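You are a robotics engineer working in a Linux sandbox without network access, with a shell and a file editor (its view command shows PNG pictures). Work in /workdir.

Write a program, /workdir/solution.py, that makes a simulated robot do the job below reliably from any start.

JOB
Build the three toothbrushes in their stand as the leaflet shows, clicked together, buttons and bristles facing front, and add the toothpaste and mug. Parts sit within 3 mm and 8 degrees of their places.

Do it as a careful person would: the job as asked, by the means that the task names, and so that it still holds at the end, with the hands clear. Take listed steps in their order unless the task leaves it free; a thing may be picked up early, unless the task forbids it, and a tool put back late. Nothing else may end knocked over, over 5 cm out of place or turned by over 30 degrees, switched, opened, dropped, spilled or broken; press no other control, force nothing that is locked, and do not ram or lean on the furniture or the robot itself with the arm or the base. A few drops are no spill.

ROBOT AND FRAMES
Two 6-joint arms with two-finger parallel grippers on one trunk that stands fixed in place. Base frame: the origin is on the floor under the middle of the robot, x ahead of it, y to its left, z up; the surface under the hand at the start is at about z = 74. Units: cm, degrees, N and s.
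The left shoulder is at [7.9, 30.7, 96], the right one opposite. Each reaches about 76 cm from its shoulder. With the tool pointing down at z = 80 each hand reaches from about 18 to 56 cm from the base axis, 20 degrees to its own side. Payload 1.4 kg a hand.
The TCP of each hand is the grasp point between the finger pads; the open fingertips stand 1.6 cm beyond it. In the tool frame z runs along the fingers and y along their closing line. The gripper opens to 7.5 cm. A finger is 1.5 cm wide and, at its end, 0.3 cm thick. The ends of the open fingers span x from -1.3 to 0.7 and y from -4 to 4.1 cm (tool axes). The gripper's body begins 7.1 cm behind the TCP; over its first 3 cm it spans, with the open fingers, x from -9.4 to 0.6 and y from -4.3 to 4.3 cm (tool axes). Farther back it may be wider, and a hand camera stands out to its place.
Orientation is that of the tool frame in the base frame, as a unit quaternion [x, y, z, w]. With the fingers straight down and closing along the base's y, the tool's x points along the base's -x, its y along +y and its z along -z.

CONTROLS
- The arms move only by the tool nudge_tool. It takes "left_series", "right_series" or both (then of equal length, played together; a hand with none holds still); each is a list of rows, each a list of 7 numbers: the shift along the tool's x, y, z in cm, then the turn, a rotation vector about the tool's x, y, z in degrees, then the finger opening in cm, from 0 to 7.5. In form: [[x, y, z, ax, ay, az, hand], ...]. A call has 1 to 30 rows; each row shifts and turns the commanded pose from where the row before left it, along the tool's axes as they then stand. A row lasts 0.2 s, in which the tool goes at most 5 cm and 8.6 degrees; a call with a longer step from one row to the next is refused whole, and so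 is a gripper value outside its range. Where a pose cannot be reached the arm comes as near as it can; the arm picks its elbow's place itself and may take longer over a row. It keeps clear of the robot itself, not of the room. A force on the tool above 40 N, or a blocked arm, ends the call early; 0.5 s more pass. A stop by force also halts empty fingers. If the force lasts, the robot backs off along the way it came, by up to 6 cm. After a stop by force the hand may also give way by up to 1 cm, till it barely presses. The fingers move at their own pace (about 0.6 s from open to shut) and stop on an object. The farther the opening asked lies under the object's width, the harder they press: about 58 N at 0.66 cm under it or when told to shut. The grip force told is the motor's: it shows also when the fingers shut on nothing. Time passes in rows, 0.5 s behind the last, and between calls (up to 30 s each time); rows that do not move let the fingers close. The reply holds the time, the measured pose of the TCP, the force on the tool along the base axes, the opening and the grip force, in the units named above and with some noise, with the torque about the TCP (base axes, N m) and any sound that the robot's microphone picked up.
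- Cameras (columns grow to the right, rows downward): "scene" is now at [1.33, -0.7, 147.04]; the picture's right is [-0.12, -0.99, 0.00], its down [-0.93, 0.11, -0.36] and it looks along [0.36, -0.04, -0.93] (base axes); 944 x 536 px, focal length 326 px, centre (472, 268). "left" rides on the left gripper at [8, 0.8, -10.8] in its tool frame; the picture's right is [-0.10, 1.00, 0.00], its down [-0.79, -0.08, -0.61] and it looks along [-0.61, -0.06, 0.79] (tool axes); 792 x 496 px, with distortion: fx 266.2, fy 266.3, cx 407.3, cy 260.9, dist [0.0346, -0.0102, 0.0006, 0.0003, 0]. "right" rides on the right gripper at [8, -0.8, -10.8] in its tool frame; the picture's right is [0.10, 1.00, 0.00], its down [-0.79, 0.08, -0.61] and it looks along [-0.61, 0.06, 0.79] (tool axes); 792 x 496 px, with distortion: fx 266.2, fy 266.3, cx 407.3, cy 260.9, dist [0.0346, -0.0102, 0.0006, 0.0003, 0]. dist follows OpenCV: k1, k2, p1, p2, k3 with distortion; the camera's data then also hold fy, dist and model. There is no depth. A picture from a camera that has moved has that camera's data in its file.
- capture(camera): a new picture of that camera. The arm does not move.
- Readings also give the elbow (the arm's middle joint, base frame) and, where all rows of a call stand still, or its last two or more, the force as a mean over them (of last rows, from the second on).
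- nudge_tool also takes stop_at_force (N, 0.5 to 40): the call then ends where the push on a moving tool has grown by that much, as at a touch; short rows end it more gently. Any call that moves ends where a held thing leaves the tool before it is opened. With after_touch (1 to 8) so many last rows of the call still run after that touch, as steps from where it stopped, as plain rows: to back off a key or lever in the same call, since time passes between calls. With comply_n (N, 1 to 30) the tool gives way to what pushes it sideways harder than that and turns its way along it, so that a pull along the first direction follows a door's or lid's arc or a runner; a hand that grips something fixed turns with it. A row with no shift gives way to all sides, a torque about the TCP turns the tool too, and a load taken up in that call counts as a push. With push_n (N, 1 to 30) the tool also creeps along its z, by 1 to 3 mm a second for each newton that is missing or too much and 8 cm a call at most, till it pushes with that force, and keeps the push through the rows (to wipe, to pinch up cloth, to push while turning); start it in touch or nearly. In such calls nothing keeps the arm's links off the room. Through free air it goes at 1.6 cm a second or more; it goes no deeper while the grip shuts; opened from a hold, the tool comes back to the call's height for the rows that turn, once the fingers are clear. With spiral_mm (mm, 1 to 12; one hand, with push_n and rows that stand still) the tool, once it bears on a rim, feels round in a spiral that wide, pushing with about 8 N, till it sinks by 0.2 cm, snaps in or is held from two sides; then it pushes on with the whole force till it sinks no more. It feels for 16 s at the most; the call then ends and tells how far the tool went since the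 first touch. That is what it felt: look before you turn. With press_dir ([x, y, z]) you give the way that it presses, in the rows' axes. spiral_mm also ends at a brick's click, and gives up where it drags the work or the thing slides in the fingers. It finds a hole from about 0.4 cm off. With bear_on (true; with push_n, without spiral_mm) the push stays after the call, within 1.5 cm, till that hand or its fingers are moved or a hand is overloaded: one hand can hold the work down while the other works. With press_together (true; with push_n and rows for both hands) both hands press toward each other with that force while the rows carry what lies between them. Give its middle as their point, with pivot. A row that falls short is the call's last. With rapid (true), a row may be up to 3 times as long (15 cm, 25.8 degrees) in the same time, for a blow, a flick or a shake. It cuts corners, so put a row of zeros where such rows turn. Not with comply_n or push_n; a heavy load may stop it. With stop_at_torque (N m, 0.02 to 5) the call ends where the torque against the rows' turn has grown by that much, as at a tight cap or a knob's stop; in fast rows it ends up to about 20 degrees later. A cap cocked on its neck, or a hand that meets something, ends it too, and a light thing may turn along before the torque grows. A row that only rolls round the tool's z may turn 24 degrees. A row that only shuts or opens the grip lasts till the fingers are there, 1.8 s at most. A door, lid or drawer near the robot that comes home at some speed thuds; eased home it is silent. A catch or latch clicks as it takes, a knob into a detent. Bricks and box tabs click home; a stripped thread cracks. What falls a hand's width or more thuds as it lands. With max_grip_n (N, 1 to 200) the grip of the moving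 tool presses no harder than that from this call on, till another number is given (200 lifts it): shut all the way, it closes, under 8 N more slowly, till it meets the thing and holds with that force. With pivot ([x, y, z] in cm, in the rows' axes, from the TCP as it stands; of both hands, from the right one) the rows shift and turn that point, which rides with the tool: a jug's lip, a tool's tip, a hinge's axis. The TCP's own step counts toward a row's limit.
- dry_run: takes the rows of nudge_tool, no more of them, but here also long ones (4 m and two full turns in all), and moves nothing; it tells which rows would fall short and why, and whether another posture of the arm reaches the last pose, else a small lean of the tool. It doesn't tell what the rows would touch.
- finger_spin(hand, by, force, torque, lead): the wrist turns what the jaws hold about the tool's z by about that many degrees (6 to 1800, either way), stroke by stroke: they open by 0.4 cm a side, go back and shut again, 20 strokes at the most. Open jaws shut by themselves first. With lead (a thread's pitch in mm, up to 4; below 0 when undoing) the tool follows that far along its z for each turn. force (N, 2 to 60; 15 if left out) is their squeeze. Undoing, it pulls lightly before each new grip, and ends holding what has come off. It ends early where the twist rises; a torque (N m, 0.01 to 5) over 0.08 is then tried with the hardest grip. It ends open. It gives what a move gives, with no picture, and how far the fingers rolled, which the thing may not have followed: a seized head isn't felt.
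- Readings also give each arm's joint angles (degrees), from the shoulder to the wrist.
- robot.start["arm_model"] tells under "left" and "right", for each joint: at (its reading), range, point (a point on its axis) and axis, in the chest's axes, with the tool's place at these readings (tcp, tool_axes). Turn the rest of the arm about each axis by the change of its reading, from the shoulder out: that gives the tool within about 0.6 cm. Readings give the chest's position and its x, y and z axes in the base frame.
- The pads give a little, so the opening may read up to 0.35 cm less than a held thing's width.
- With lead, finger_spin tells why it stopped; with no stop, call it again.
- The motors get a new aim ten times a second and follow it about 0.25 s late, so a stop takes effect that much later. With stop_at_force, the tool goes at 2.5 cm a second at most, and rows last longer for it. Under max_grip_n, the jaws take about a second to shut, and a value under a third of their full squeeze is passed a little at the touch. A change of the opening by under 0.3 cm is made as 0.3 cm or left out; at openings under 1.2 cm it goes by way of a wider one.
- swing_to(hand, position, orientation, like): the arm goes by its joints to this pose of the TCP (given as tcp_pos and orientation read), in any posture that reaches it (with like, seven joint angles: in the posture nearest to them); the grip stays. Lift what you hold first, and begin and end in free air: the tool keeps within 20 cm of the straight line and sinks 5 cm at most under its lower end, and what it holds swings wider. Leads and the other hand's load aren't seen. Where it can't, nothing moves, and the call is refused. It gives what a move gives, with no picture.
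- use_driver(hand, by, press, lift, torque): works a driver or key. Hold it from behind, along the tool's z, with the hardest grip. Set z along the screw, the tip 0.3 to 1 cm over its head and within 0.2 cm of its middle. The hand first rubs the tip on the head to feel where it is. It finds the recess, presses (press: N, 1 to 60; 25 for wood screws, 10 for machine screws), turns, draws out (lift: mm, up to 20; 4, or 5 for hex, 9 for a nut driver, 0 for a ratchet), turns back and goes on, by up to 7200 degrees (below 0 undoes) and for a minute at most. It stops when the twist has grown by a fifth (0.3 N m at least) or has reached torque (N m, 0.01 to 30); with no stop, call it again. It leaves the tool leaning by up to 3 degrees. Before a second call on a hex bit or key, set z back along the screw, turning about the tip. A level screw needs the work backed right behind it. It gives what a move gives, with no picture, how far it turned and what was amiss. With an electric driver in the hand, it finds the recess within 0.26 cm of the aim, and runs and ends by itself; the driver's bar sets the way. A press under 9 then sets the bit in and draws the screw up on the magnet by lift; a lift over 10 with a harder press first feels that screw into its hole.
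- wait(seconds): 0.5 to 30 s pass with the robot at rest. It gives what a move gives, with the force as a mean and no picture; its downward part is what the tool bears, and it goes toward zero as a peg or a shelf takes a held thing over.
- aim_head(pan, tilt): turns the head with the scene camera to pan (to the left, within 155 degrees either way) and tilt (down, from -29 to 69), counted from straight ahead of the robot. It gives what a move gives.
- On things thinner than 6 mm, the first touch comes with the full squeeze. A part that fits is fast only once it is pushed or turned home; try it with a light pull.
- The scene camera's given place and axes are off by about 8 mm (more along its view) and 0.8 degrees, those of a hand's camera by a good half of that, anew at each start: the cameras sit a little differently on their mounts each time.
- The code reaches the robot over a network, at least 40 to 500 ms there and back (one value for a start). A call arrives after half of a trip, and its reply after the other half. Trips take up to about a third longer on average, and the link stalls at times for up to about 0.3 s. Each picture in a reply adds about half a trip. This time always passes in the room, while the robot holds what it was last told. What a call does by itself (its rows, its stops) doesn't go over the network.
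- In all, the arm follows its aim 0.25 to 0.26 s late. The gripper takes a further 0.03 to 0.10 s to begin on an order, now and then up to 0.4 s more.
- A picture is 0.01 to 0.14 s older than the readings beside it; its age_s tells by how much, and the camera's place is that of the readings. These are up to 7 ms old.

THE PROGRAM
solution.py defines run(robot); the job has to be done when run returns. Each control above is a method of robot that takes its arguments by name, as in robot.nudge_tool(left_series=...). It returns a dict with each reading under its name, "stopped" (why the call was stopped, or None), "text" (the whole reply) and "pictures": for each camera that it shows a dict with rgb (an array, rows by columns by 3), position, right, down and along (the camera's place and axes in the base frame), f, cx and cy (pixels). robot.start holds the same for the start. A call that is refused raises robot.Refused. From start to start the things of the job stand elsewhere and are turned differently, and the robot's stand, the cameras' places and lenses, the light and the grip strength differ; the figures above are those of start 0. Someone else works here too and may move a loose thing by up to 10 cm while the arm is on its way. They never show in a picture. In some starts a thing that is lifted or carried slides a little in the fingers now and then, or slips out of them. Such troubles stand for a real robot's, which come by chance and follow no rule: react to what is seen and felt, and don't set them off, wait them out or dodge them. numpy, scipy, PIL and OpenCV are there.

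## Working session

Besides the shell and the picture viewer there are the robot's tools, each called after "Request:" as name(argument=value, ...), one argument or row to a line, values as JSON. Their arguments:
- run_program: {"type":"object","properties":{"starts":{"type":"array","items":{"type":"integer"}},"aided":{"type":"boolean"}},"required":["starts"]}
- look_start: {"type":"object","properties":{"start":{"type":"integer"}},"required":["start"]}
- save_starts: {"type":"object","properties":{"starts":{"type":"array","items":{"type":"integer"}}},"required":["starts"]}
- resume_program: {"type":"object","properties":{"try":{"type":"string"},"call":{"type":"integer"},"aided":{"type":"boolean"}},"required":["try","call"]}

Start 0 reads:
t: 0.0
left_tcp_pos: [29.41, 41.1, 96.21]
left_orientation: [-0.002, 1.0, 0.01, -0.003]
left_wrist_force: [0.3, -0.2, -0.6]
left_torque: [-0.01, 0.03, 0.01]
left_grip_width: 7.5
left_grip_force: 0.0
left_joint angles: [-21.1, 6.0, 0.0, 102.4, 71.6, 91.2, -21.0]
left_elbow: [10.51, 31.68, 122.29]
right_tcp_pos: [21.47, -50.52, 100.08]
right_orientation: [0.002, 1.0, -0.003, 0.002]
right_wrist_force: [1.0, 0.3, 0.0]
right_torque: [-0.01, -0.01, 0.04]
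right_grip_width: 7.5
right_grip_force: 0.0
right_joint angles: [-45.9, 2.7, 0.0, 97.1, 79.8, 90.1, -45.7]
right_elbow: [8.28, -32.3, 122.39]
chest position: [-0.0, -0.0, 96.01]
chest axes: [[1.0, -0.0002, 0.0], [0.0002, 1.0, 0.0], [0.0, 0.0, 1.0]]
head pan, tilt: [-6.8, 68.8]
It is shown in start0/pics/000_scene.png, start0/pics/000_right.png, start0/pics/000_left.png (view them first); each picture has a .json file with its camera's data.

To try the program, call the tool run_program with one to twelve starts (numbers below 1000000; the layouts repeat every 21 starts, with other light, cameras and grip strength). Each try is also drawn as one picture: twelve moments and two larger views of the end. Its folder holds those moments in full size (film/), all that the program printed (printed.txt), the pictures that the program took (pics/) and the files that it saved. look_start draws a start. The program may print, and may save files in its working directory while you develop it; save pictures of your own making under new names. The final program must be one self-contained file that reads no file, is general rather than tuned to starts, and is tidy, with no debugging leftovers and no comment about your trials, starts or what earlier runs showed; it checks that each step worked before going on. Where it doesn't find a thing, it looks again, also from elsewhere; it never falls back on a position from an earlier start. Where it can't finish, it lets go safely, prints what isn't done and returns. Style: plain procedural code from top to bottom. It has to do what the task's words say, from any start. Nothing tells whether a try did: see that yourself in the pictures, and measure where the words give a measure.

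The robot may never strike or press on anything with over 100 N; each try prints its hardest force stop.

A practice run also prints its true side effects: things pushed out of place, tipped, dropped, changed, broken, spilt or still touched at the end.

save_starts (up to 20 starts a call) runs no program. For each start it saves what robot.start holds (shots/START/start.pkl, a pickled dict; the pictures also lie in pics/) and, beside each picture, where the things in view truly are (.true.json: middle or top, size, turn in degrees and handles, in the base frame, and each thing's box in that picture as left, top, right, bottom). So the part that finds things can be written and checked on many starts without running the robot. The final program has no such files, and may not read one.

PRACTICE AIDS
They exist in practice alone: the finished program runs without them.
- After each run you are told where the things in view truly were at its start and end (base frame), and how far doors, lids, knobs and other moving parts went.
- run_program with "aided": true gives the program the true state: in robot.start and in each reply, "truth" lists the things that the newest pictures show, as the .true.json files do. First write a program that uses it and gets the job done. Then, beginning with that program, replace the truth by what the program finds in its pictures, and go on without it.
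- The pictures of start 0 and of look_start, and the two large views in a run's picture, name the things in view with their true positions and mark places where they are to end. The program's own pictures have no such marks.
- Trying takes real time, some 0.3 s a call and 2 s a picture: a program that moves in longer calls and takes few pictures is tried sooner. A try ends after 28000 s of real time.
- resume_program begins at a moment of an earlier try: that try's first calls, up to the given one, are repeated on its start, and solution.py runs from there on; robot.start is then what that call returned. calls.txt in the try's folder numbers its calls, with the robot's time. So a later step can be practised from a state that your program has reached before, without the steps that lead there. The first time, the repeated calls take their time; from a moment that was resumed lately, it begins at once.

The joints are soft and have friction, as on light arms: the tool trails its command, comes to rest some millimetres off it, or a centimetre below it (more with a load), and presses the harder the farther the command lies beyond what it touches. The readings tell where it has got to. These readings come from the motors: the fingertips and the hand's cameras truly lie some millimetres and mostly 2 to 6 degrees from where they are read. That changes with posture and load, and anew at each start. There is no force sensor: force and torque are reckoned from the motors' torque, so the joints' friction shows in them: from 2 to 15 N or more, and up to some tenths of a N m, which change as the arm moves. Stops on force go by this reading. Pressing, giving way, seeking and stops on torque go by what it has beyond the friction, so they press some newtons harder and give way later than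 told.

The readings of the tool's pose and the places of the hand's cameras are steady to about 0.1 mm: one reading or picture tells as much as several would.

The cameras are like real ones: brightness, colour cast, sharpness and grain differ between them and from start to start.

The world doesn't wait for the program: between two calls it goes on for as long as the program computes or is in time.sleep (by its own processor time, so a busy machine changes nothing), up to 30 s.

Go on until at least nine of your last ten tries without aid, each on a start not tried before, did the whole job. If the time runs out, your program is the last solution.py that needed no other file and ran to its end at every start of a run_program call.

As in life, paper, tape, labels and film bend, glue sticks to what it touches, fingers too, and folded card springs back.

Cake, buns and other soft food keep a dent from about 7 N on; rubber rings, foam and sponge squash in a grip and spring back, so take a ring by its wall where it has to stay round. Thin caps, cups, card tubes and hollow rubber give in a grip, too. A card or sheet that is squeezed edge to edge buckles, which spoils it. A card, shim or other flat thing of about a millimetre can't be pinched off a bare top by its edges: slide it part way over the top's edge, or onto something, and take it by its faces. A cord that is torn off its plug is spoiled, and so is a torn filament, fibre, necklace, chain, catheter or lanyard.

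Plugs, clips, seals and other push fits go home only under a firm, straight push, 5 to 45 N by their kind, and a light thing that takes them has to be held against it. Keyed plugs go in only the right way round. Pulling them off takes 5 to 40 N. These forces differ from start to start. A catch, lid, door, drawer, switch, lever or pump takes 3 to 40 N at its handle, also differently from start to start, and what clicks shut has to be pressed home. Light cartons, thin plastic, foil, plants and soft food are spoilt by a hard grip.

```bash
cd /workdir; ls -laR . | head -50; cat start0/pics/*.json; nproc; free -g; python3 -c "import cv2, scipy, numpy; print(cv2.__version__, scipy.__version__, numpy.__version__)"; python3 --version; pip list 2>/dev/null
```

```text
.:
total 16
drwxr-xr-x  4 agent agent 4096 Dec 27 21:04 .
drwxr-xr-x 22 root  root  4096 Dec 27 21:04 ..
drwxr-xr-x  2 agent agent 4096 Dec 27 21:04 pics
drwxr-xr-x  3 agent agent 4096 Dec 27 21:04 start0

./pics:
total 8
drwxr-xr-x 2 agent agent 4096 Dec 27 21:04 .
drwxr-xr-x 4 agent agent 4096 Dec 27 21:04 ..

./start0:
total 12
drwxr-xr-x 3 agent agent 4096 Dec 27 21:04 .
drwxr-xr-x 4 agent agent 4096 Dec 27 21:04 ..
drwxr-xr-x 2 agent agent 4096 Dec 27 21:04 pics

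./start0/pics:
total 1844
drwxr-xr-x 2 agent agent   4096 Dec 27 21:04 .
drwxr-xr-x 3 agent agent   4096 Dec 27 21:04 ..
-rw-r--r-- 1 agent agent    274 Jan  1  1970 000_left.json
-rw-r--r-- 1 agent agent 568219 Jan  1  1970 000_left.png
-rw-r--r-- 1 agent agent    274 Jan  1  1970 000_right.json
-rw-r--r-- 1 agent agent 530683 Jan  1  1970 000_right.png
-rw-r--r-- 1 agent agent    193 Jan  1  1970 000_scene.json
-rw-r--r-- 1 agent agent 763884 Jan  1  1970 000_scene.png
{"position": [21.44, 41.64, 107.17], "right": [0.0928, 0.9955, 0.0198], "down": [0.791, -0.0857, 0.6058], "along": [0.6048, -0.0406, -0.7954], "f": 266.2, "cx": 407.3, "cy": 260.9, "fy": 266.3, "dist": [0.0346, -0.0102, 0.0006, 0.0003, 0], "model": "radial", "age_s": 0.111}{"position": [13.37, -51.19, 110.83], "right": [-0.0952, 0.9954, -0.005], "down": [0.7841, 0.0781, 0.6157], "along": [0.6133, 0.0548, -0.788], "f": 266.2, "cx": 407.3, "cy": 260.9, "fy": 266.3, "dist": [0.0346, -0.0102, 0.0006, 0.0003, 0], "model": "radial", "age_s": 0.137}{"position": [1.33, -0.7, 147.04], "right": [-0.1186, -0.9929, 0.0], "down": [-0.9255, 0.1105, -0.3624], "along": [0.3598, -0.043, -0.932], "f": 325.6, "cx": 472.0, "cy": 268.0, "age_s": 0.134}2
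               total        used        free      shared  buff/cache   available
Mem:               3           0           3           0           0           3
Swap:              0           0           0
4.12.0 1.16.1 2.3.5
Python 3.13.15
```

View /workdir/start0/pics/000_scene.png

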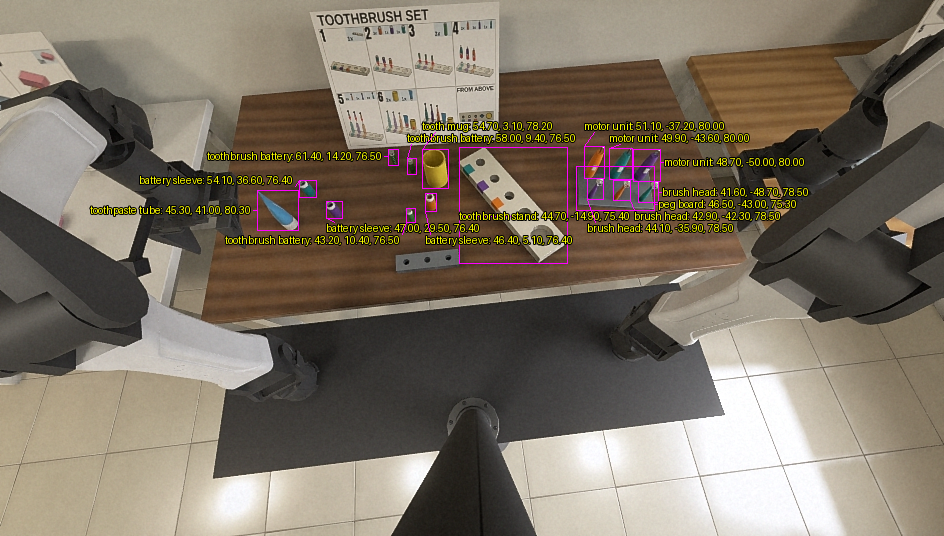

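View /workdir/start0/pics/000_right.png

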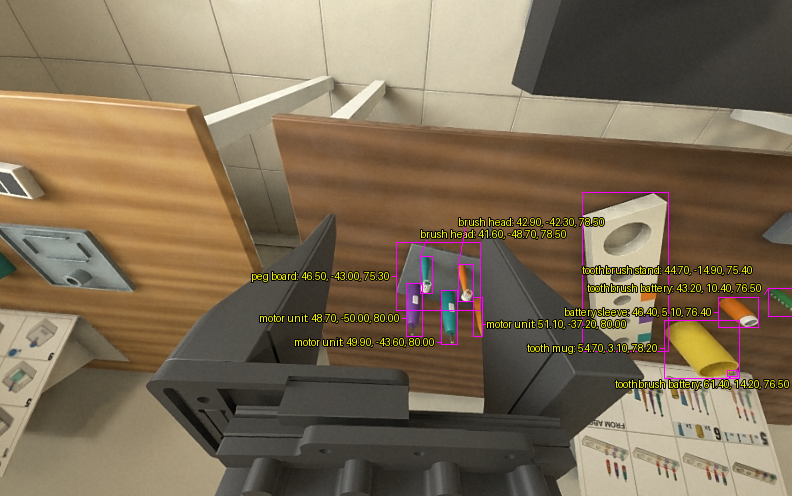

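View /workdir/start0/pics/000_left.png

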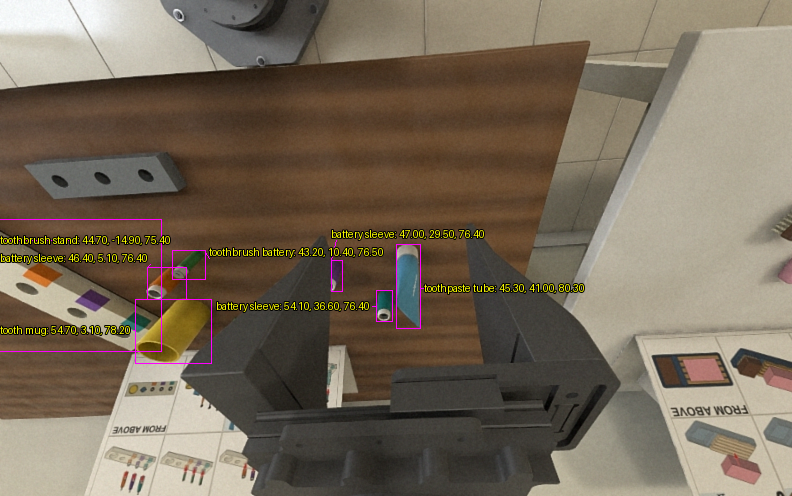

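Request:
save_starts(
  starts=[0,1,2,3,4,5,6,7,8,9,10,11,12,13,14,15,16,17,18,19],
)

```text
shots/0: start.pkl, pics/000_scene.true.json, pics/000_right.true.json, pics/000_left.true.json
shots/1: start.pkl, pics/000_scene.true.json, pics/000_right.true.json, pics/000_left.true.json
shots/2: start.pkl, pics/000_scene.true.json, pics/000_right.true.json, pics/000_left.true.json
shots/3: start.pkl, pics/000_scene.true.json, pics/000_right.true.json, pics/000_left.true.json
shots/4: start.pkl, pics/000_scene.true.json, pics/000_right.true.json, pics/000_left.true.json
shots/5: start.pkl, pics/000_scene.true.json, pics/000_right.true.json, pics/000_left.true.json
shots/6: start.pkl, pics/000_scene.true.json, pics/000_right.true.json, pics/000_left.true.json
shots/7: start.pkl, pics/000_scene.true.json, pics/000_right.true.json, pics/000_left.true.json
shots/8: start.pkl, pics/000_scene.true.json, pics/000_right.true.json, pics/000_left.true.json
shots/9: start.pkl, pics/000_scene.true.json, pics/000_right.true.json, pics/000_left.true.json
shots/10: start.pkl, pics/000_scene.true.json, pics/000_right.true.json, pics/000_left.true.json
shots/11: start.pkl, pics/000_scene.true.json, pics/000_right.true.json, pics/000_left.true.json
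shots/12: start.pkl, pics/000_scene.true.json, pics/000_right.true.json, pics/000_left.true.json
shots/13: start.pkl, pics/000_scene.true.json, pics/000_right.true.json, pics/000_left.true.json
shots/14: start.pkl, pics/000_scene.true.json, pics/000_right.true.json, pics/000_left.true.json
shots/15: start.pkl, pics/000_scene.true.json, pics/000_right.true.json, pics/000_left.true.json
shots/16: start.pkl, pics/000_scene.true.json, pics/000_right.true.json, pics/000_left.true.json
shots/17: start.pkl, pics/000_scene.true.json, pics/000_right.true.json, pics/000_left.true.json
shots/18: start.pkl, pics/000_scene.true.json, pics/000_right.true.json, pics/000_left.true.json
shots/19: start.pkl, pics/000_scene.true.json, pics/000_right.true.json, pics/000_left.true.json
```

Request:
look_start(
  start=1,
)

```text
t: 0.0
left_tcp_pos: [25.47, 46.96, 96.29]
left_orientation: [-0.002, 1.0, 0.007, -0.003]
left_wrist_force: [-0.6, -0.2, -0.7]
left_torque: [0.01, -0.03, 0.01]
left_grip_width: 7.51
left_grip_force: 0.1
left_joint angles: [-34.9, 4.6, 0.0, 103.8, 71.5, 90.9, -34.7]
left_elbow: [9.41, 32.29, 122.3]
right_tcp_pos: [31.97, -9.33, 96.44]
right_orientation: [-0.001, 1.0, 0.004, -0.001]
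right_wrist_force: [-0.7, -0.2, 0.2]
right_torque: [0.0, -0.01, 0.02]
right_grip_width: 7.51
right_grip_force: 0.0
right_joint angles: [34.0, 21.0, 0.0, 83.2, 75.6, 89.5, 34.0]
right_elbow: [15.49, -23.61, 120.59]
chest position: [0.01, -0.01, 96.0]
chest axes: [[1.0, 0.0, 0.0], [0.0, 1.0, 0.0], [0.0, 0.0, 1.0]]
head pan, tilt: [6.2, 58.7]
pictures: runs/002_start1/pics/000_scene.png, runs/002_start1/pics/000_right.png, runs/002_start1/pics/000_left.png
```

```bash
cd /workdir; cat shots/0/pics/000_scene.true.json; echo; ls shots/0/pics; python3 -c "
import pickle
d=pickle.load(open('shots/0/start.pkl','rb'))
for k,v in d.items():
    if k=='pictures':
        for c,p in v.items(): print(c,{a:(b if a!='rgb' else b.shape) for a,b in p.items()})
    else: print(k,repr(v))
"
```

```text
{"time_s": 0.0, "things": [{"name": "toothbrush stand", "centre": [44.7, -14.9, 75.4], "size": [34.0, 8.5, 2.8], "yaw": -151.0, "tilt": 0, "foot_top_z": [74.0, 76.8], "box": [459, 147, 567, 263]}, {"name": "battery sleeve", "centre": [54.1, 36.6, 76.4], "size": [2.4, 2.4, 4.8], "yaw": 113.0, "tilt": 0, "foot_top_z": [74.0, 78.8], "box": [299, 180, 316, 197]}, {"name": "toothbrush battery", "centre": [58.0, 9.4, 76.5], "size": [1.4, 1.4, 5.0], "yaw": 178.0, "tilt": 0, "foot_top_z": [74.0, 79.0], "box": [407, 158, 416, 174]}, {"name": "battery sleeve", "centre": [47.0, 29.5, 76.4], "size": [2.4, 2.4, 4.8], "yaw": 59.0, "tilt": 0, "foot_top_z": [74.0, 78.8], "box": [326, 201, 342, 218]}, {"name": "toothbrush battery", "centre": [61.4, 14.2, 76.5], "size": [1.4, 1.4, 5.0], "yaw": -67.0, "tilt": 0, "foot_top_z": [74.0, 79.0], "box": [388, 149, 398, 165]}, {"name": "battery sleeve", "centre": [46.4, 5.1, 76.4], "size": [2.4, 2.4, 4.8], "yaw": -149.0, "tilt": 0, "foot_top_z": [74.0, 78.8], "box":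 [425, 193, 436, 211]}, {"name": "toothbrush battery", "centre": [43.2, 10.4, 76.5], "size": [1.4, 1.4, 5.0], "yaw": 29.0, "tilt": 0, "foot_top_z": [74.0, 79.0], "box": [406, 208, 415, 222]}, {"name": "toothpaste tube", "centre": [45.3, 41.0, 80.3], "size": [4.8, 3.2, 12.6], "yaw": 30.0, "tilt": 0, "foot_top_z": [74.0, 86.6], "box": [257, 190, 298, 230]}, {"name": "tooth mug", "centre": [54.7, 3.1, 78.2], "size": [5.6, 5.6, 8.5], "yaw": -157.0, "tilt": 0, "foot_top_z": [74.0, 82.5], "box": [422, 149, 448, 188]}, {"name": "motor unit", "centre": [49.9, -43.6, 80.0], "size": [2.5, 2.5, 10.4], "yaw": -101.0, "tilt": 0, "foot_top_z": [74.8, 85.2], "box": [609, 148, 632, 179]}, {"name": "brush head", "centre": [41.6, -48.7, 78.5], "size": [1.4, 1.8, 7.5], "yaw": -101.0, "tilt": 0, "foot_top_z": [74.8, 82.3], "box": [638, 181, 658, 202]}, {"name": "motor unit", "centre": [48.7, -50.0, 80.0], "size": [2.5, 2.5, 10.4], "yaw": -101.0, "tilt": 0, "foot_top_z": [74.8, 85.2], "box": [633, 149, 660, 181]}, {"name": "brush head", "centre": [44.1, -35.9, 78.5], "size": [1.4, 1.8, 7.5], "yaw": -101.0, "tilt": 0, "foot_top_z": [74.8, 82.3], "box": [587, 178, 603, 199]}, {"name": "motor unit", "centre": [51.1, -37.2, 80.0], "size": [2.5, 2.5, 10.4], "yaw": -101.0, "tilt": 0, "foot_top_z": [74.8, 85.2], "box": [584, 146, 604, 178]}, {"name": "brush head", "centre": [42.9, -42.3, 78.5], "size": [1.4, 1.8, 7.5], "yaw": -101.0, "tilt": 0, "foot_top_z": [74.8, 82.3], "box": [613, 180, 630, 200]}, {"name": "peg board", "centre": [46.5, -43.0, 75.3], "size": [19.0, 12.0, 2.6], "yaw": -101.0, "tilt": 0, "foot_top_z": [74.0, 76.6], "box": [576, 166, 654, 210]}]}
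000_left.json
000_left.png
000_left.true.json
000_right.json
000_right.png
000_right.true.json
000_scene.json
000_scene.png
000_scene.true.json
stopped None
text 't: 0.0\nleft_tcp_pos: [29.41, 41.1, 96.21]\nleft_orientation: [-0.002, 1.0, 0.01, -0.003]\nleft_wrist_force: [0.3, -0.2, -0.6]\nleft_torque: [-0.01, 0.03, 0.01]\nleft_grip_width: 7.5\nleft_grip_force: 0.0\nleft_joint angles: [-21.1, 6.0, 0.0, 102.4, 71.6, 91.2, -21.0]\nleft_elbow: [10.51, 31.68, 122.29]\nright_tcp_pos: [21.47, -50.52, 100.08]\nright_orientation: [0.002, 1.0, -0.003, 0.002]\nright_wrist_force: [1.0, 0.3, 0.0]\nright_torque: [-0.01, -0.01, 0.04]\nright_grip_width: 7.5\nright_grip_force: 0.0\nright_joint angles: [-45.9, 2.7, 0.0, 97.1, 79.8, 90.1, -45.7]\nright_elbow: [8.28, -32.3, 122.39]\nchest position: [-0.0, -0.0, 96.01]\nchest axes: [[1.0, -0.0002, 0.0], [0.0002, 1.0, 0.0], [0.0, 0.0, 1.0]]\nhead pan, tilt: [-6.8, 68.8]'
t 0.0
left_tcp_pos [29.41, 41.1, 96.21]
left_orientation [-0.002, 1.0, 0.01, -0.003]
left_wrist_force [0.3, -0.2, -0.6]
left_torque [-0.01, 0.03, 0.01]
left_grip_width 7.5
left_grip_force 0.0
left_joint angles [-21.1, 6.0, 0.0, 102.4, 71.6, 91.2, -21.0]
left_elbow [10.51, 31.68, 122.29]
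right_tcp_pos [21.47, -50.52, 100.08]
right_orientation [0.002, 1.0, -0.003, 0.002]
right_wrist_force [1.0, 0.3, 0.0]
right_torque [-0.01, -0.01, 0.04]
right_grip_width 7.5
right_grip_force 0.0
right_joint angles [-45.9, 2.7, 0.0, 97.1, 79.8, 90.1, -45.7]
right_elbow [8.28, -32.3, 122.39]
chest position [-0.0, -0.0, 96.01]
chest axes [[1.0, -0.0002, 0.0], [0.0002, 1.0, 0.0], [0.0, 0.0, 1.0]]
head pan, tilt [-6.8, 68.8]
scene {'position': array([  1.33,  -0.7 , 147.04]), 'right': array([-0.1186, -0.9929,  0.    ]), 'down': array([-0.9255,  0.1105, -0.3624]), 'along': array([ 0.3598, -0.043 , -0.932 ]), 'f': 325.6, 'cx': 472.0, 'cy': 268.0, 'age_s': 0.134, 'rgb': (536, 944, 3)}
right {'position': array([ 13.37, -51.19, 110.83]), 'right': array([-0.0952,  0.9954, -0.005 ]), 'down': array([0.7841, 0.0781, 0.6157]), 'along': array([ 0.6133,  0.0548, -0.788 ]), 'f': 266.2, 'cx': 407.3, 'cy': 260.9, 'fy': 266.3, 'dist': array([ 0.0346, -0.0102,  0.0006,  0.0003,  0.    ]), 'model': 'radial', 'age_s': 0.137, 'rgb': (496, 792, 3)}
left {'position': array([ 21.44,  41.64, 107.17]), 'right': array([0.0928, 0.9955, 0.0198]), 'down': array([ 0.791 , -0.0857,  0.6058]), 'along': array([ 0.6048, -0.0406, -0.7954]), 'f': 266.2, 'cx': 407.3, 'cy': 260.9, 'fy': 266.3, 'dist': array([ 0.0346, -0.0102,  0.0006,  0.0003,  0.    ]), 'model': 'radial', 'age_s': 0.111, 'rgb': (496, 792, 3)}
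arm_model {'left': {'at': [-21.14, 6.05, 0.0, 102.37, 71.56, 91.16, -20.95], 'range': [[-148.0, 173.0], [-88.0, 118.0], [0.0, 0.0], [2.0, 175.0], [-88.0, 88.0], [2.0, 178.0], [-118.0, 118.0]], 'point': [[6.0, 30.0, -4.09], [7.87, 30.72, 0.0], [7.87, 30.72, 0.0], [10.46, 31.72, 26.25], [33.91, 40.79, 24.21], [37.6, 42.22, 16.81], [33.89, 40.86, 13.28]], 'axis': [[0.0, 0.0, -1.0], [-0.3606, 0.9327, 0.0], [0.0, 0.0, 0.0], [-0.3606, 0.9327, 0.0], [-0.3606, 0.9327, 0.0], [0.9327, 0.3606, 0.0005], [0.0068, -0.019, 0.9998]], 'slides': [False, False, False, False, False, False, False], 'tcp': [29.4, 41.09, 0.21], 'tool_axes': [[-1.0, -0.0033, 0.0067], [-0.0032, 0.9998, 0.019], [-0.0068, 0.019, -0.9998]]}, 'right': {'at': [-45.91, 2.72, 0.0, 97.06, 79.82, 90.08, -45.68], 'range': [[-148.0, 173.0], [-88.0, 118.0], [0.0, 0.0], [2.0, 175.0], [-88.0, 88.0], [2.0, 178.0], [-118.0, 118.0]], 'point': [[6.0, -30.0, -4.09], [7.39, -31.43, 0.0], [7.39, -31.43, 0.0], [8.26, -32.33, 26.37], [25.77, -50.41, 28.12], [28.55, -53.28, 20.75], [25.82, -50.47, 17.19]], 'axis': [[0.0, 0.0, 1.0], [0.7182, 0.6958, 0.0], [0.0, 0.0, 0.0], [0.7182, 0.6958, 0.0], [0.7182, 0.6958, 0.0], [-0.6958, 0.7182, -0.007], [0.0038, -0.0061, -1.0]], 'slides': [False, False, False, False, False, False, False], 'tcp': [21.47, -50.53, 4.08], 'tool_axes': [[-1.0, 0.0039, -0.0038], [0.004, 1.0, -0.006], [0.0038, -0.0061, -1.0]]}}
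```

View /workdir/runs/002_start1/pics/000_scene.png

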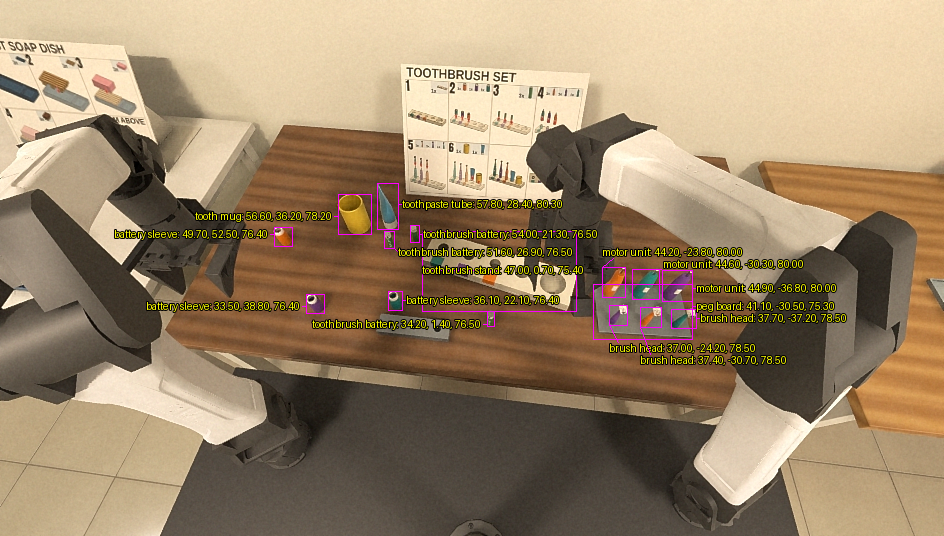

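Request:
save_starts(
  starts=[20],
)

```text
shots/20: start.pkl, pics/000_scene.true.json, pics/000_right.true.json, pics/000_left.true.json
```

```bash
cd /workdir; mkdir -p dev; cat > dev/mont.py <<'E'
import cv2,pickle,numpy as np,json
ims=[]
for s in range(21):
    d=pickle.load(open(f'shots/{s}/start.pkl','rb'))
    im=d['pictures']['scene']['rgb'][:,:,::-1].copy()
    T=json.load(open(f'shots/{s}/pics/000_scene.true.json'))['things']
    b=np.array([t['box'] for t in T]); cx=(b[:,0].min()+b[:,2].max())//2; cy=(b[:,1].min()+b[:,3].max())//2
    x0=int(np.clip(cx-300,0,944-600)); y0=int(np.clip(cy-190,0,536-300))
    c=im[y0:y0+300,x0:x0+600].copy()
    cv2.putText(c,str(s),(5,20),0,0.7,(0,0,255),2)
    ims.append(c)
    print(s,d['head pan, tilt'],d['left_tcp_pos'],d['right_tcp_pos'],d['chest position'],d['pictures']['scene']['f'],d['pictures']['left']['f'])
for k in range(0,21,9):
    a=ims[k:k+9]
    while len(a)%3: a.append(np.zeros_like(ims[0]))
    cv2.imwrite(f'dev/mont{k}.png',np.vstack([np.hstack(a[i:i+3]) for i in range(0,len(a),3)]))
E
python3 dev/mont.py
python3 - <<'E'
import json
for s in range(21):
    T={}
    for c in ('scene','left','right'):
        for t in json.load(open(f'/workdir/shots/{s}/pics/000_{c}.true.json'))['things']:
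            T[(t['name'],tuple(t['centre']))]=t
    print(s,len(T),' | '.join(f"{t['name'].split()[-1][:4]} {t['centre'][0]:.0f},{t['centre'][1]:.0f}"+(f" y{t['yaw']:.0f} z{t['foot_top_z'][0]}" if t['name'] in('toothbrush stand','peg board','toothpaste tube') else '') for k,t in sorted(T.items()) if t['name'] not in ('motor unit','brush head')))
E
```

```text
0 [-6.8, 68.8] [29.41, 41.1, 96.21] [21.47, -50.52, 100.08] [-0.0, -0.0, 96.01] 325.6 266.2
1 [6.2, 58.7] [25.47, 46.96, 96.29] [31.97, -9.33, 96.44] [0.01, -0.01, 96.0] 375.0 266.2
2 [0.2, 56.9] [35.35, 17.95, 96.39] [25.83, -46.78, 96.36] [0.0, -0.02, 96.01] 365.0 266.2
0 16 slee 46,5 | slee 47,30 | slee 54,37 | boar 46,-43 y-101 z74.0 | mug 55,3 | batt 43,10 | batt 58,9 | batt 61,14 | stan 45,-15 y-151 z74.0 | tube 45,41 y30 z74.0
1 16 slee 34,39 | slee 36,22 | slee 50,52 | boar 41,-30 y-87 z74.0 | mug 57,36 | batt 34,1 | batt 52,27 | batt 54,21 | stan 47,1 y-103 z74.0 | tube 58,28 y-147 z74.0
2 16 slee 41,-1 | slee 47,5 | slee 50,28 | bloc 41,12 | mug 60,20 | batt 48,22 | batt 53,7 | batt 55,-2 | stan 67,-4 y-102 z74.0 | tube 39,36 y-140 z74.0
3 16 slee 50,41 | slee 57,29 | slee 61,13 | bloc 31,12 | mug 47,25 | batt 26,12 | batt 31,25 | batt 56,6 | stan 47,-2 y-83 z74.0 | tube 36,43 y-147 z74.0
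4 16 slee 24,2 | slee 31,26 | slee 55,-1 | bloc 31,12 | mug 50,22 | batt 32,-17 | batt 37,11 | batt 50,46 | stan 47,-2 y90 z74.0 | tube 56,34 y47 z74.0
5 16 slee 36,27 | slee 42,13 | slee 60,-1 | bloc 36,12 | mug 44,27 | batt 30,-11 | batt 42,8 | batt 53,36 | stan 50,1 y-88 z74.0 | tube 71,22 y-45 z74.0
6 16 slee 49,26 | slee 56,11 | slee 58,18 | boar 48,-41 y-56 z74.0 | mug 66,16 | batt 37,21 | batt 45,-6 | batt 47,10 | stan 62,-10 y61 z74.0 | tube 61,34 y-32 z74.0
7 16 slee 47,7 | slee 52,29 | slee 62,41 | boar 33,-30 y-94 z74.0 | mug 41,23 | batt 26,34 | batt 31,6 | batt 44,17 | stan 42,-4 y-169 z74.0 | tube 45,48 y-6 z74.0
8 16 slee 37,44 | slee 39,9 | slee 61,19 | bloc 41,22 | mug 61,34 | batt 51,49 | batt 61,2 | batt 68,38 | stan 51,10 y-88 z74.0 | tube 52,33 y-63 z74.0
9 16 slee 40,28 | slee 42,22 | slee 56,31 | boar 30,-31 y-99 z74.0 | mug 50,31 | batt 27,-9 | batt 29,28 | batt 34,33 | stan 45,1 y-130 z74.0 | tube 40,38 y-112 z74.0
10 16 slee 45,37 | slee 49,43 | slee 51,26 | boar 46,-37 y-72 z74.0 | mug 63,10 | batt 43,7 | batt 60,-22 | batt 63,-6 | stan 51,0 y-90 z74.0 | tube 66,30 y174 z74.0
11 16 slee 36,35 | slee 40,44 | slee 64,32 | boar 46,-30 y-99 z74.0 | mug 54,26 | batt 36,14 | batt 69,19 | batt 72,23 | stan 47,4 y102 z74.0 | tube 43,30 y-2 z74.0
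12 16 slee 28,38 | slee 45,43 | slee 59,44 | bloc 31,22 | mug 46,34 | batt 33,6 | batt 35,1 | batt 42,50 | stan 48,9 y-97 z74.0 | tube 38,34 y32 z74.0
13 16 slee 43,52 | slee 48,45 | slee 65,29 | bloc 26,22 | mug 48,37 | batt 22,7 | batt 30,35 | batt 35,42 | stan 40,-0 y180 z74.0 | tube 41,20 y-12 z74.0
14 16 slee 37,44 | slee 43,43 | slee 67,35 | bloc 31,27 | mug 53,39 | batt 27,-6 | batt 32,13 | batt 44,39 | stan 48,11 y-65 z74.0 | tube 51,50 y166 z74.0
15 16 slee 38,50 | slee 48,44 | slee 63,56 | bloc 31,22 | mug 54,22 | batt 35,8 | batt 37,3 | batt 37,13 | stan 46,10 y-90 z74.0 | tube 49,35 y153 z74.0
16 16 slee 21,21 | slee 27,6 | slee 32,43 | bloc 26,22 | mug 52,23 | batt 31,-4 | batt 38,36 | batt 55,11 | stan 40,7 y-87 z74.0 | tube 58,40 y10 z74.0
17 16 slee 41,36 | slee 47,13 | slee 48,18 | boar 45,-35 y-112 z74.0 | mug 66,25 | batt 38,25 | batt 48,5 | batt 56,26 | stan 62,-4 y68 z74.0 | tube 60,37 y101 z74.0
18 16 slee 40,20 | slee 58,21 | slee 68,31 | boar 43,-32 y-53 z74.0 | mug 40,27 | batt 27,1 | batt 28,33 | batt 58,12 | stan 43,-1 y-100 z74.0 | tube 56,-0 y-107 z74.0
19 16 slee 54,0 | slee 58,21 | slee 62,33 | bloc 31,12 | mug 48,29 | batt 23,7 | batt 26,19 | batt 29,-5 | stan 45,-4 y-86 z74.0 | tube 35,26 y83 z74.0
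20 16 slee 46,37 | slee 66,10 | slee 76,28 | boar 50,-37 y-113 z74.0 | mug 52,19 | batt 30,0 | batt 31,-22 | batt 40,-14 | stan 50,-6 y-94 z74.0 | tube 63,5 y2 z74.0Traceback (most recent call last):
  File "/workdir/dev/mont.py", line 7, in <module>
    b=np.array([t['box'] for t in T]); cx=(b[:,0].min()+b[:,2].max())//2; cy=(b[:,1].min()+b[:,3].max())//2
                ~^^^^^^^
KeyError: 'box'
```

View /workdir/dev/mont0.png

```text
The path /workdir/dev/mont0.png does not exist. Please provide a valid path.
```

```bash
cd /workdir; sed -i "s/for t in T\])/for t in T if 'box' in t])/" dev/mont.py; python3 dev/mont.py; cat shots/2/pics/000_scene.true.json
```

```text
0 [-6.8, 68.8] [29.41, 41.1, 96.21] [21.47, -50.52, 100.08] [-0.0, -0.0, 96.01] 325.6 266.2
1 [6.2, 58.7] [25.47, 46.96, 96.29] [31.97, -9.33, 96.44] [0.01, -0.01, 96.0] 375.0 266.2
2 [0.2, 56.9] [35.35, 17.95, 96.39] [25.83, -46.78, 96.36] [0.0, -0.02, 96.01] 365.0 266.2
3 [-6.0, 55.5] [31.88, 10.53, 96.32] [28.13, -18.07, 101.33] [0.01, -0.01, 96.0] 381.3 266.2
4 [-4.5, 56.8] [28.7, 42.01, 96.26] [22.69, -50.49, 96.39] [-0.02, -0.02, 96.01] 377.2 266.2
5 [-10.0, 49.5] [31.52, 10.92, 96.36] [35.4, -17.66, 96.29] [-0.0, -0.01, 95.98] 380.1 266.2
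6 [2.6, 58.0] [29.54, 40.47, 96.3] [21.06, -51.03, 103.09] [0.01, -0.01, 95.99] 411.7 266.2
7 [4.1, 60.9] [27.15, 45.09, 102.06] [28.45, -17.46, 100.2] [-0.01, -0.0, 95.99] 423.6 266.2
8 [10.3, 46.4] [26.46, 46.24, 96.25] [25.88, -46.23, 96.26] [0.01, 0.0, 95.98] 348.7 266.2
9 [5.2, 62.7] [28.71, 42.52, 96.25] [31.45, -23.86, 96.46] [-0.01, 0.0, 95.99] 345.7 266.2
10 [-3.5, 50.9] [28.4, 43.41, 96.22] [28.36, -17.58, 101.47] [-0.0, 0.02, 95.98] 328.4 266.2
11 [4.5, 54.1] [26.11, 46.41, 96.33] [34.67, -18.79, 96.43] [-0.01, -0.0, 95.99] 345.6 266.2
12 [11.9, 52.4] [30.6, 13.1, 96.44] [27.45, -44.16, 96.18] [0.0, 0.01, 96.01] 385.7 266.2
13 [-2.8, 56.5] [24.42, 48.55, 99.23] [28.09, -44.32, 99.24] [-0.01, -0.01, 96.0] 344.4 266.2
14 [8.5, 59.8] [34.25, 19.62, 96.42] [27.13, -44.9, 96.24] [-0.01, -0.01, 96.0] 330.9 266.2
15 [9.1, 63.6] [29.57, 15.75, 99.8] [27.64, -43.56, 99.22] [-0.01, 0.01, 96.0] 438.8 266.2
16 [9.9, 65.3] [34.21, 20.21, 96.29] [27.38, -44.97, 96.12] [0.0, 0.01, 96.0] 352.4 266.2
17 [-14.2, 53.9] [27.91, 44.22, 96.32] [34.87, -18.59, 96.4] [0.0, -0.0, 96.01] 441.4 266.2
18 [-10.5, 64.4] [28.08, 43.27, 96.14] [29.72, -15.34, 101.01] [0.01, 0.02, 95.98] 390.3 266.2
19 [-9.2, 61.4] [31.04, 11.41, 96.37] [23.37, -49.38, 102.64] [0.0, -0.01, 96.0] 366.2 266.2
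20 [-1.3, 57.3] [29.19, 41.4, 96.29] [22.08, -50.69, 96.41] [-0.01, 0.01, 96.0] 333.0 266.2
{"time_s": 0.0, "things": [{"name": "toothbrush stand", "centre": [66.7, -3.9, 75.4], "size": [34.0, 8.5, 2.8], "yaw": -102.0, "tilt": 0, "foot_top_z": [74.0, 76.8], "box": [417, 191, 551, 242]}, {"name": "battery sleeve", "centre": [41.2, -0.6, 76.4], "size": [2.4, 2.4, 4.8], "yaw": 58.0, "tilt": 0, "foot_top_z": [74.0, 78.8], "box": [467, 291, 478, 309]}, {"name": "toothbrush battery", "centre": [54.6, -1.7, 76.5], "size": [1.4, 1.4, 5.0], "yaw": 159.0, "tilt": 0, "foot_top_z": [74.0, 79.0], "box": [474, 242, 480, 258]}, {"name": "battery sleeve", "centre": [50.0, 28.1, 76.4], "size": [2.4, 2.4, 4.8], "yaw": -124.0, "tilt": 0, "foot_top_z": [74.0, 78.8], "box": [344, 258, 359, 276]}, {"name": "toothbrush battery", "centre": [47.8, 22.1, 76.5], "size": [1.4, 1.4, 5.0], "yaw": 39.0, "tilt": 0, "foot_top_z": [74.0, 79.0], "box": [369, 267, 380, 283]}, {"name": "battery sleeve", "centre": [46.6, 4.8, 76.4], "size": [2.4, 2.4, 4.8], "yaw": 142.0, "tilt": 0, "foot_top_z": [74.0, 78.8], "box": [443, 270, 455, 288]}, {"name": "toothbrush battery", "centre": [53.3, 7.2, 76.5], "size": [1.4, 1.4, 5.0], "yaw": -148.0, "tilt": 0, "foot_top_z": [74.0, 79.0], "box": [436, 247, 443, 263]}, {"name": "toothpaste tube", "centre": [38.7, 35.7, 80.3], "size": [4.8, 3.2, 12.6], "yaw": -140.0, "tilt": 0, "foot_top_z": [74.0, 86.6], "box": [283, 281, 318, 321]}, {"name": "tooth mug", "centre": [59.6, 20.5, 78.2], "size": [5.6, 5.6, 8.5], "yaw": -93.0, "tilt": 0, "foot_top_z": [74.0, 82.5], "box": [375, 222, 401, 248]}, {"name": "motor unit", "centre": [49.7, -21.8, 80.0], "size": [2.5, 2.5, 10.4], "yaw": -108.0, "tilt": 0, "foot_top_z": [74.8, 85.2], "box": [556, 244, 573, 275]}, {"name": "brush head",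 "centre": [40.9, -25.8, 78.5], "size": [1.4, 1.8, 7.5], "yaw": -108.0, "tilt": 0, "foot_top_z": [74.8, 82.3], "box": [580, 285, 595, 306]}, {"name": "motor unit", "centre": [47.7, -28.0, 80.0], "size": [2.5, 2.5, 10.4], "yaw": -108.0, "tilt": 0, "foot_top_z": [74.8, 85.2], "box": [583, 252, 602, 282]}, {"name": "brush head", "centre": [44.9, -13.4, 78.5], "size": [1.4, 1.8, 7.5], "yaw": -108.0, "tilt": 0, "foot_top_z": [74.8, 82.3], "box": [525, 269, 535, 290]}, {"name": "motor unit", "centre": [51.8, -15.7, 80.0], "size": [2.5, 2.5, 10.4], "yaw": -108.0, "tilt": 0, "foot_top_z": [74.8, 85.2], "box": [529, 237, 544, 268]}, {"name": "brush head", "centre": [42.9, -19.6, 78.5], "size": [1.4, 1.8, 7.5], "yaw": -108.0, "tilt": 0, "foot_top_z": [74.8, 82.3], "box": [552, 277, 565, 298]}, {"name": "cell block", "centre": [41.0, 12.0, 74.9], "size": [15.0, 4.0, 1.8], "yaw": -90.0, "tilt": 0, "foot_top_z": [74.0, 75.8], "box": [382, 294, 450, 313]}]}
```

View /workdir/dev/mont0.png

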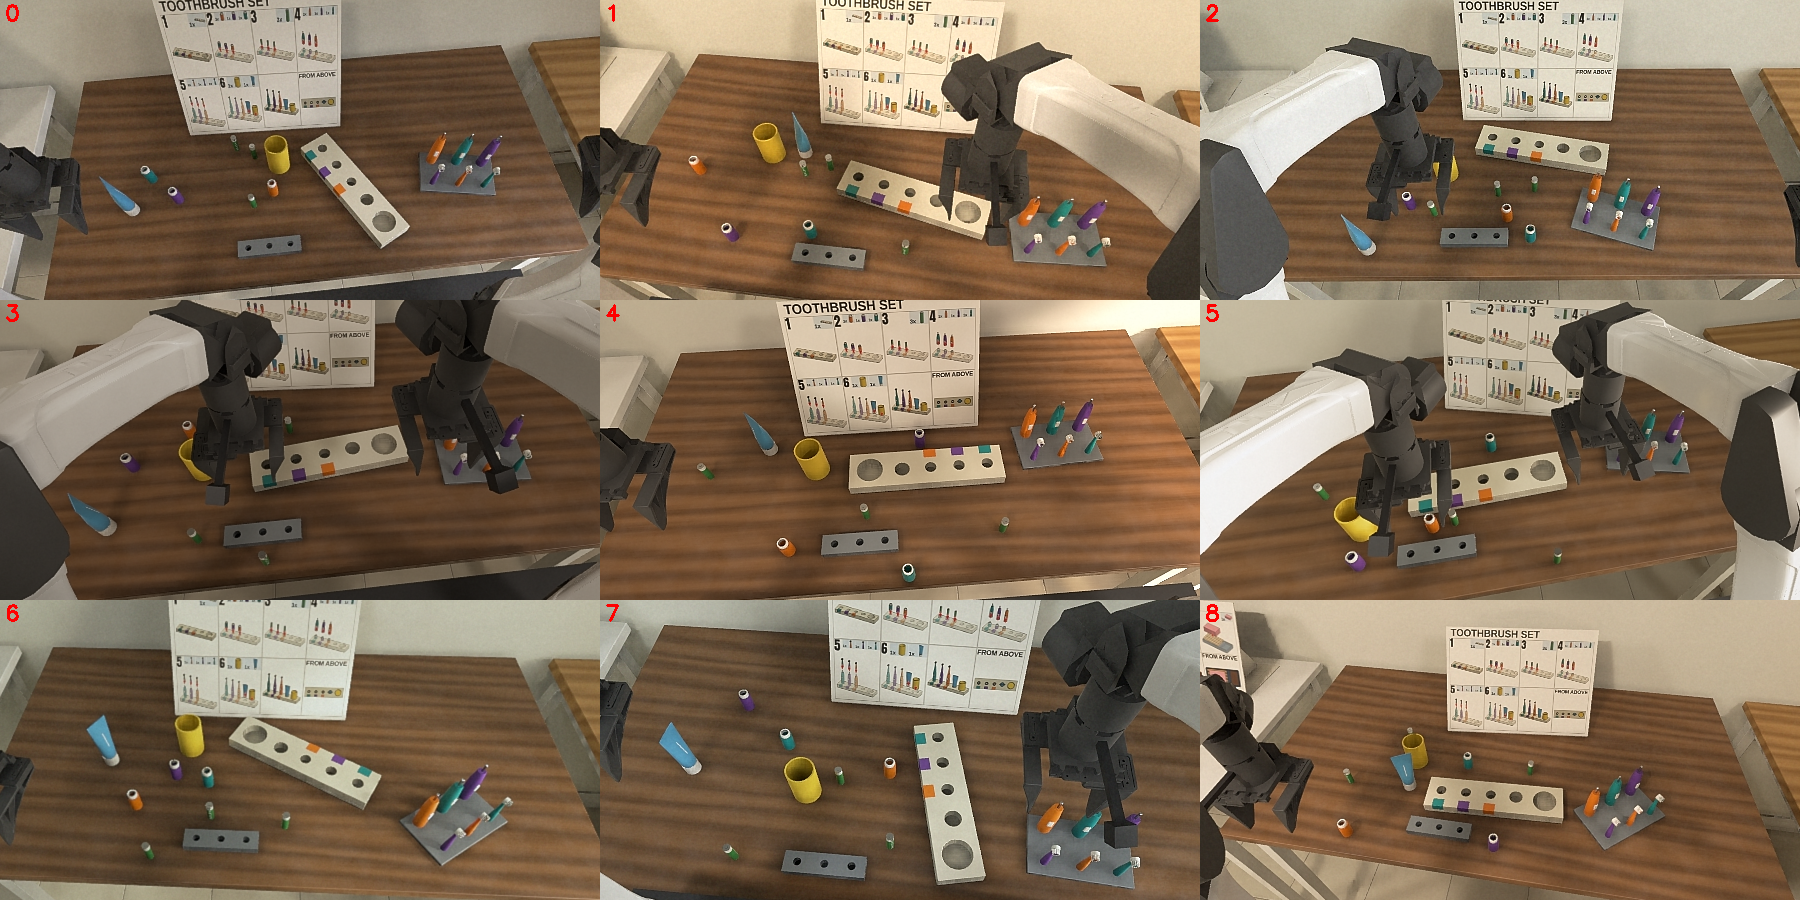

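View /workdir/dev/mont9.png

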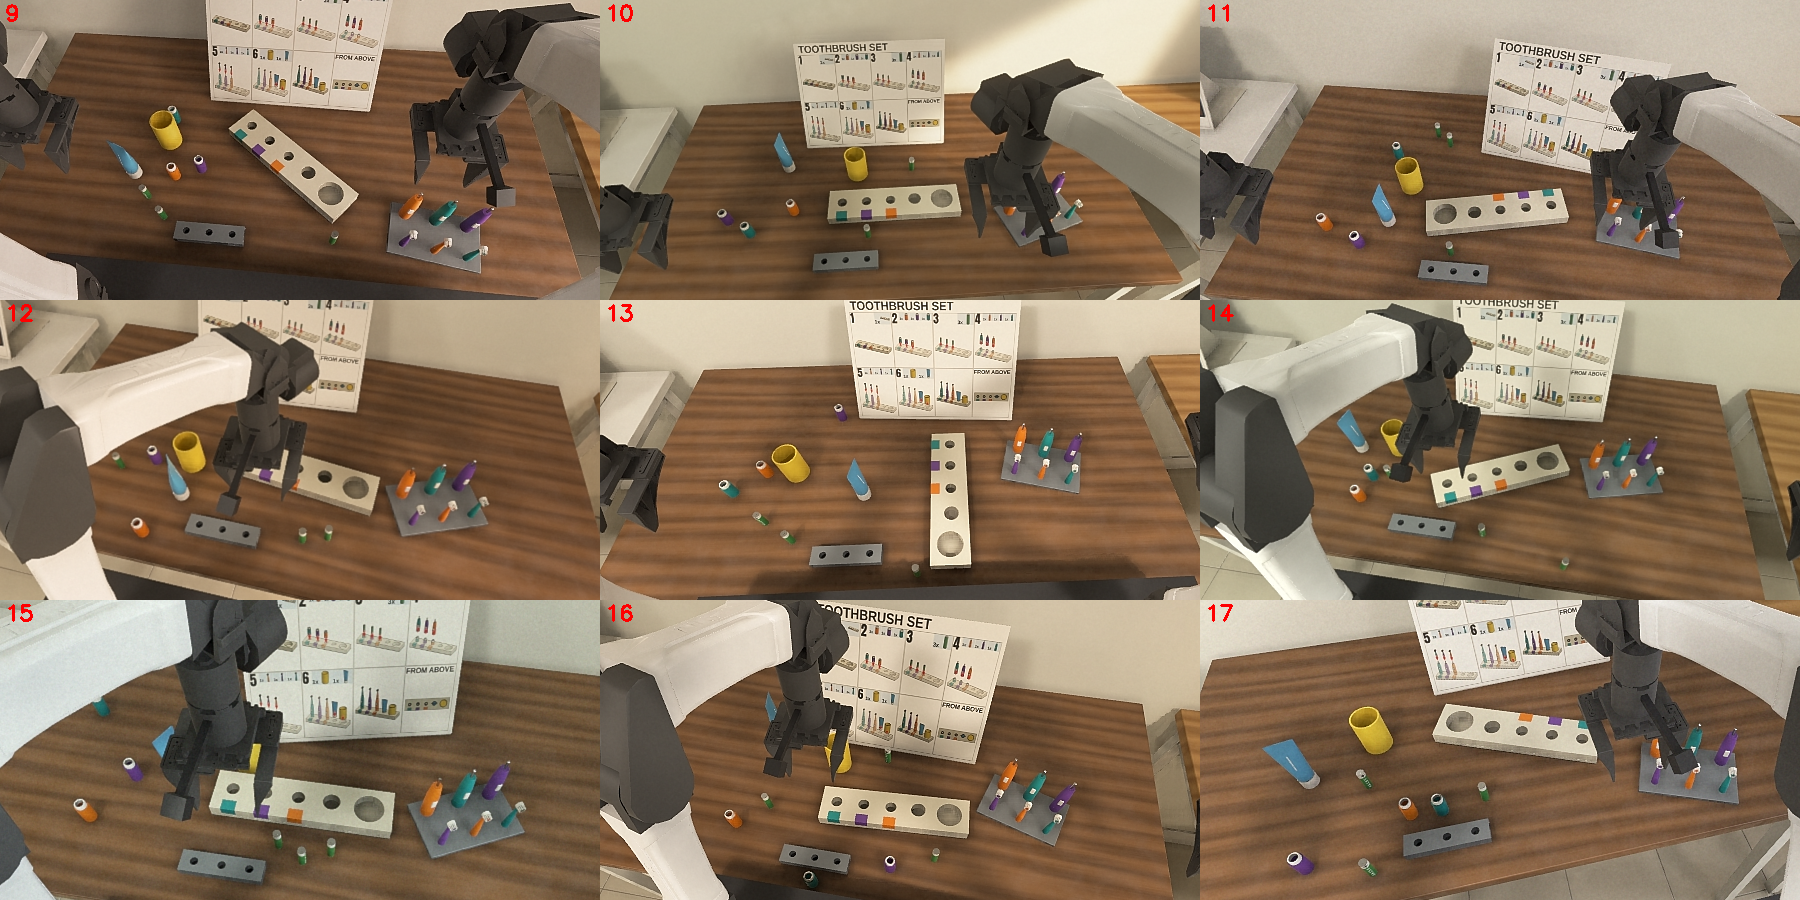

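View /workdir/dev/mont18.png

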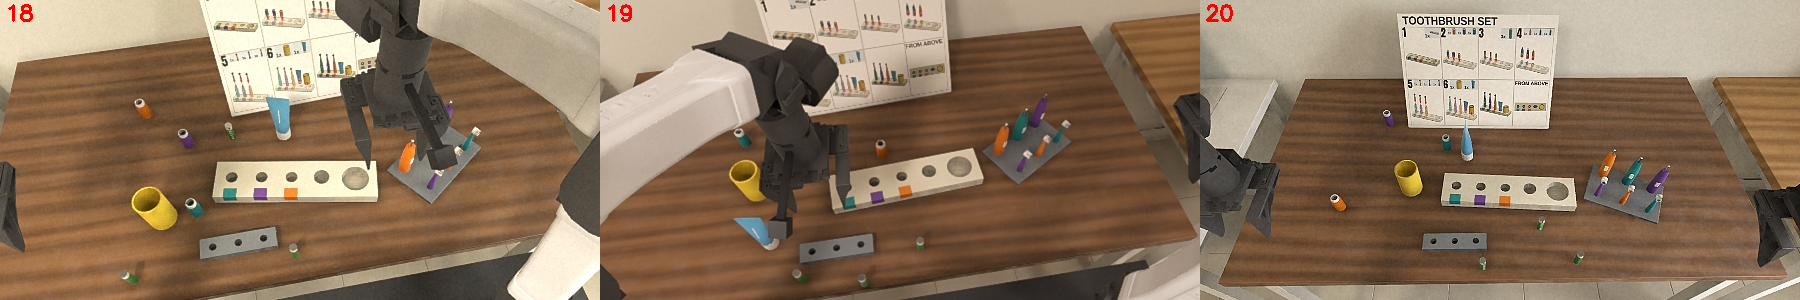

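```bash
cd /workdir; python3 - <<'E'
import cv2,pickle,numpy as np
d=pickle.load(open('shots/4/start.pkl','rb'))
im=d['pictures']['scene']['rgb'][:,:,::-1]
cv2.imwrite('dev/a.png',cv2.resize(im[30:330,300:720],None,fx=4,fy=4,interpolation=cv2.INTER_CUBIC))
E
```

```text
(no output)
```

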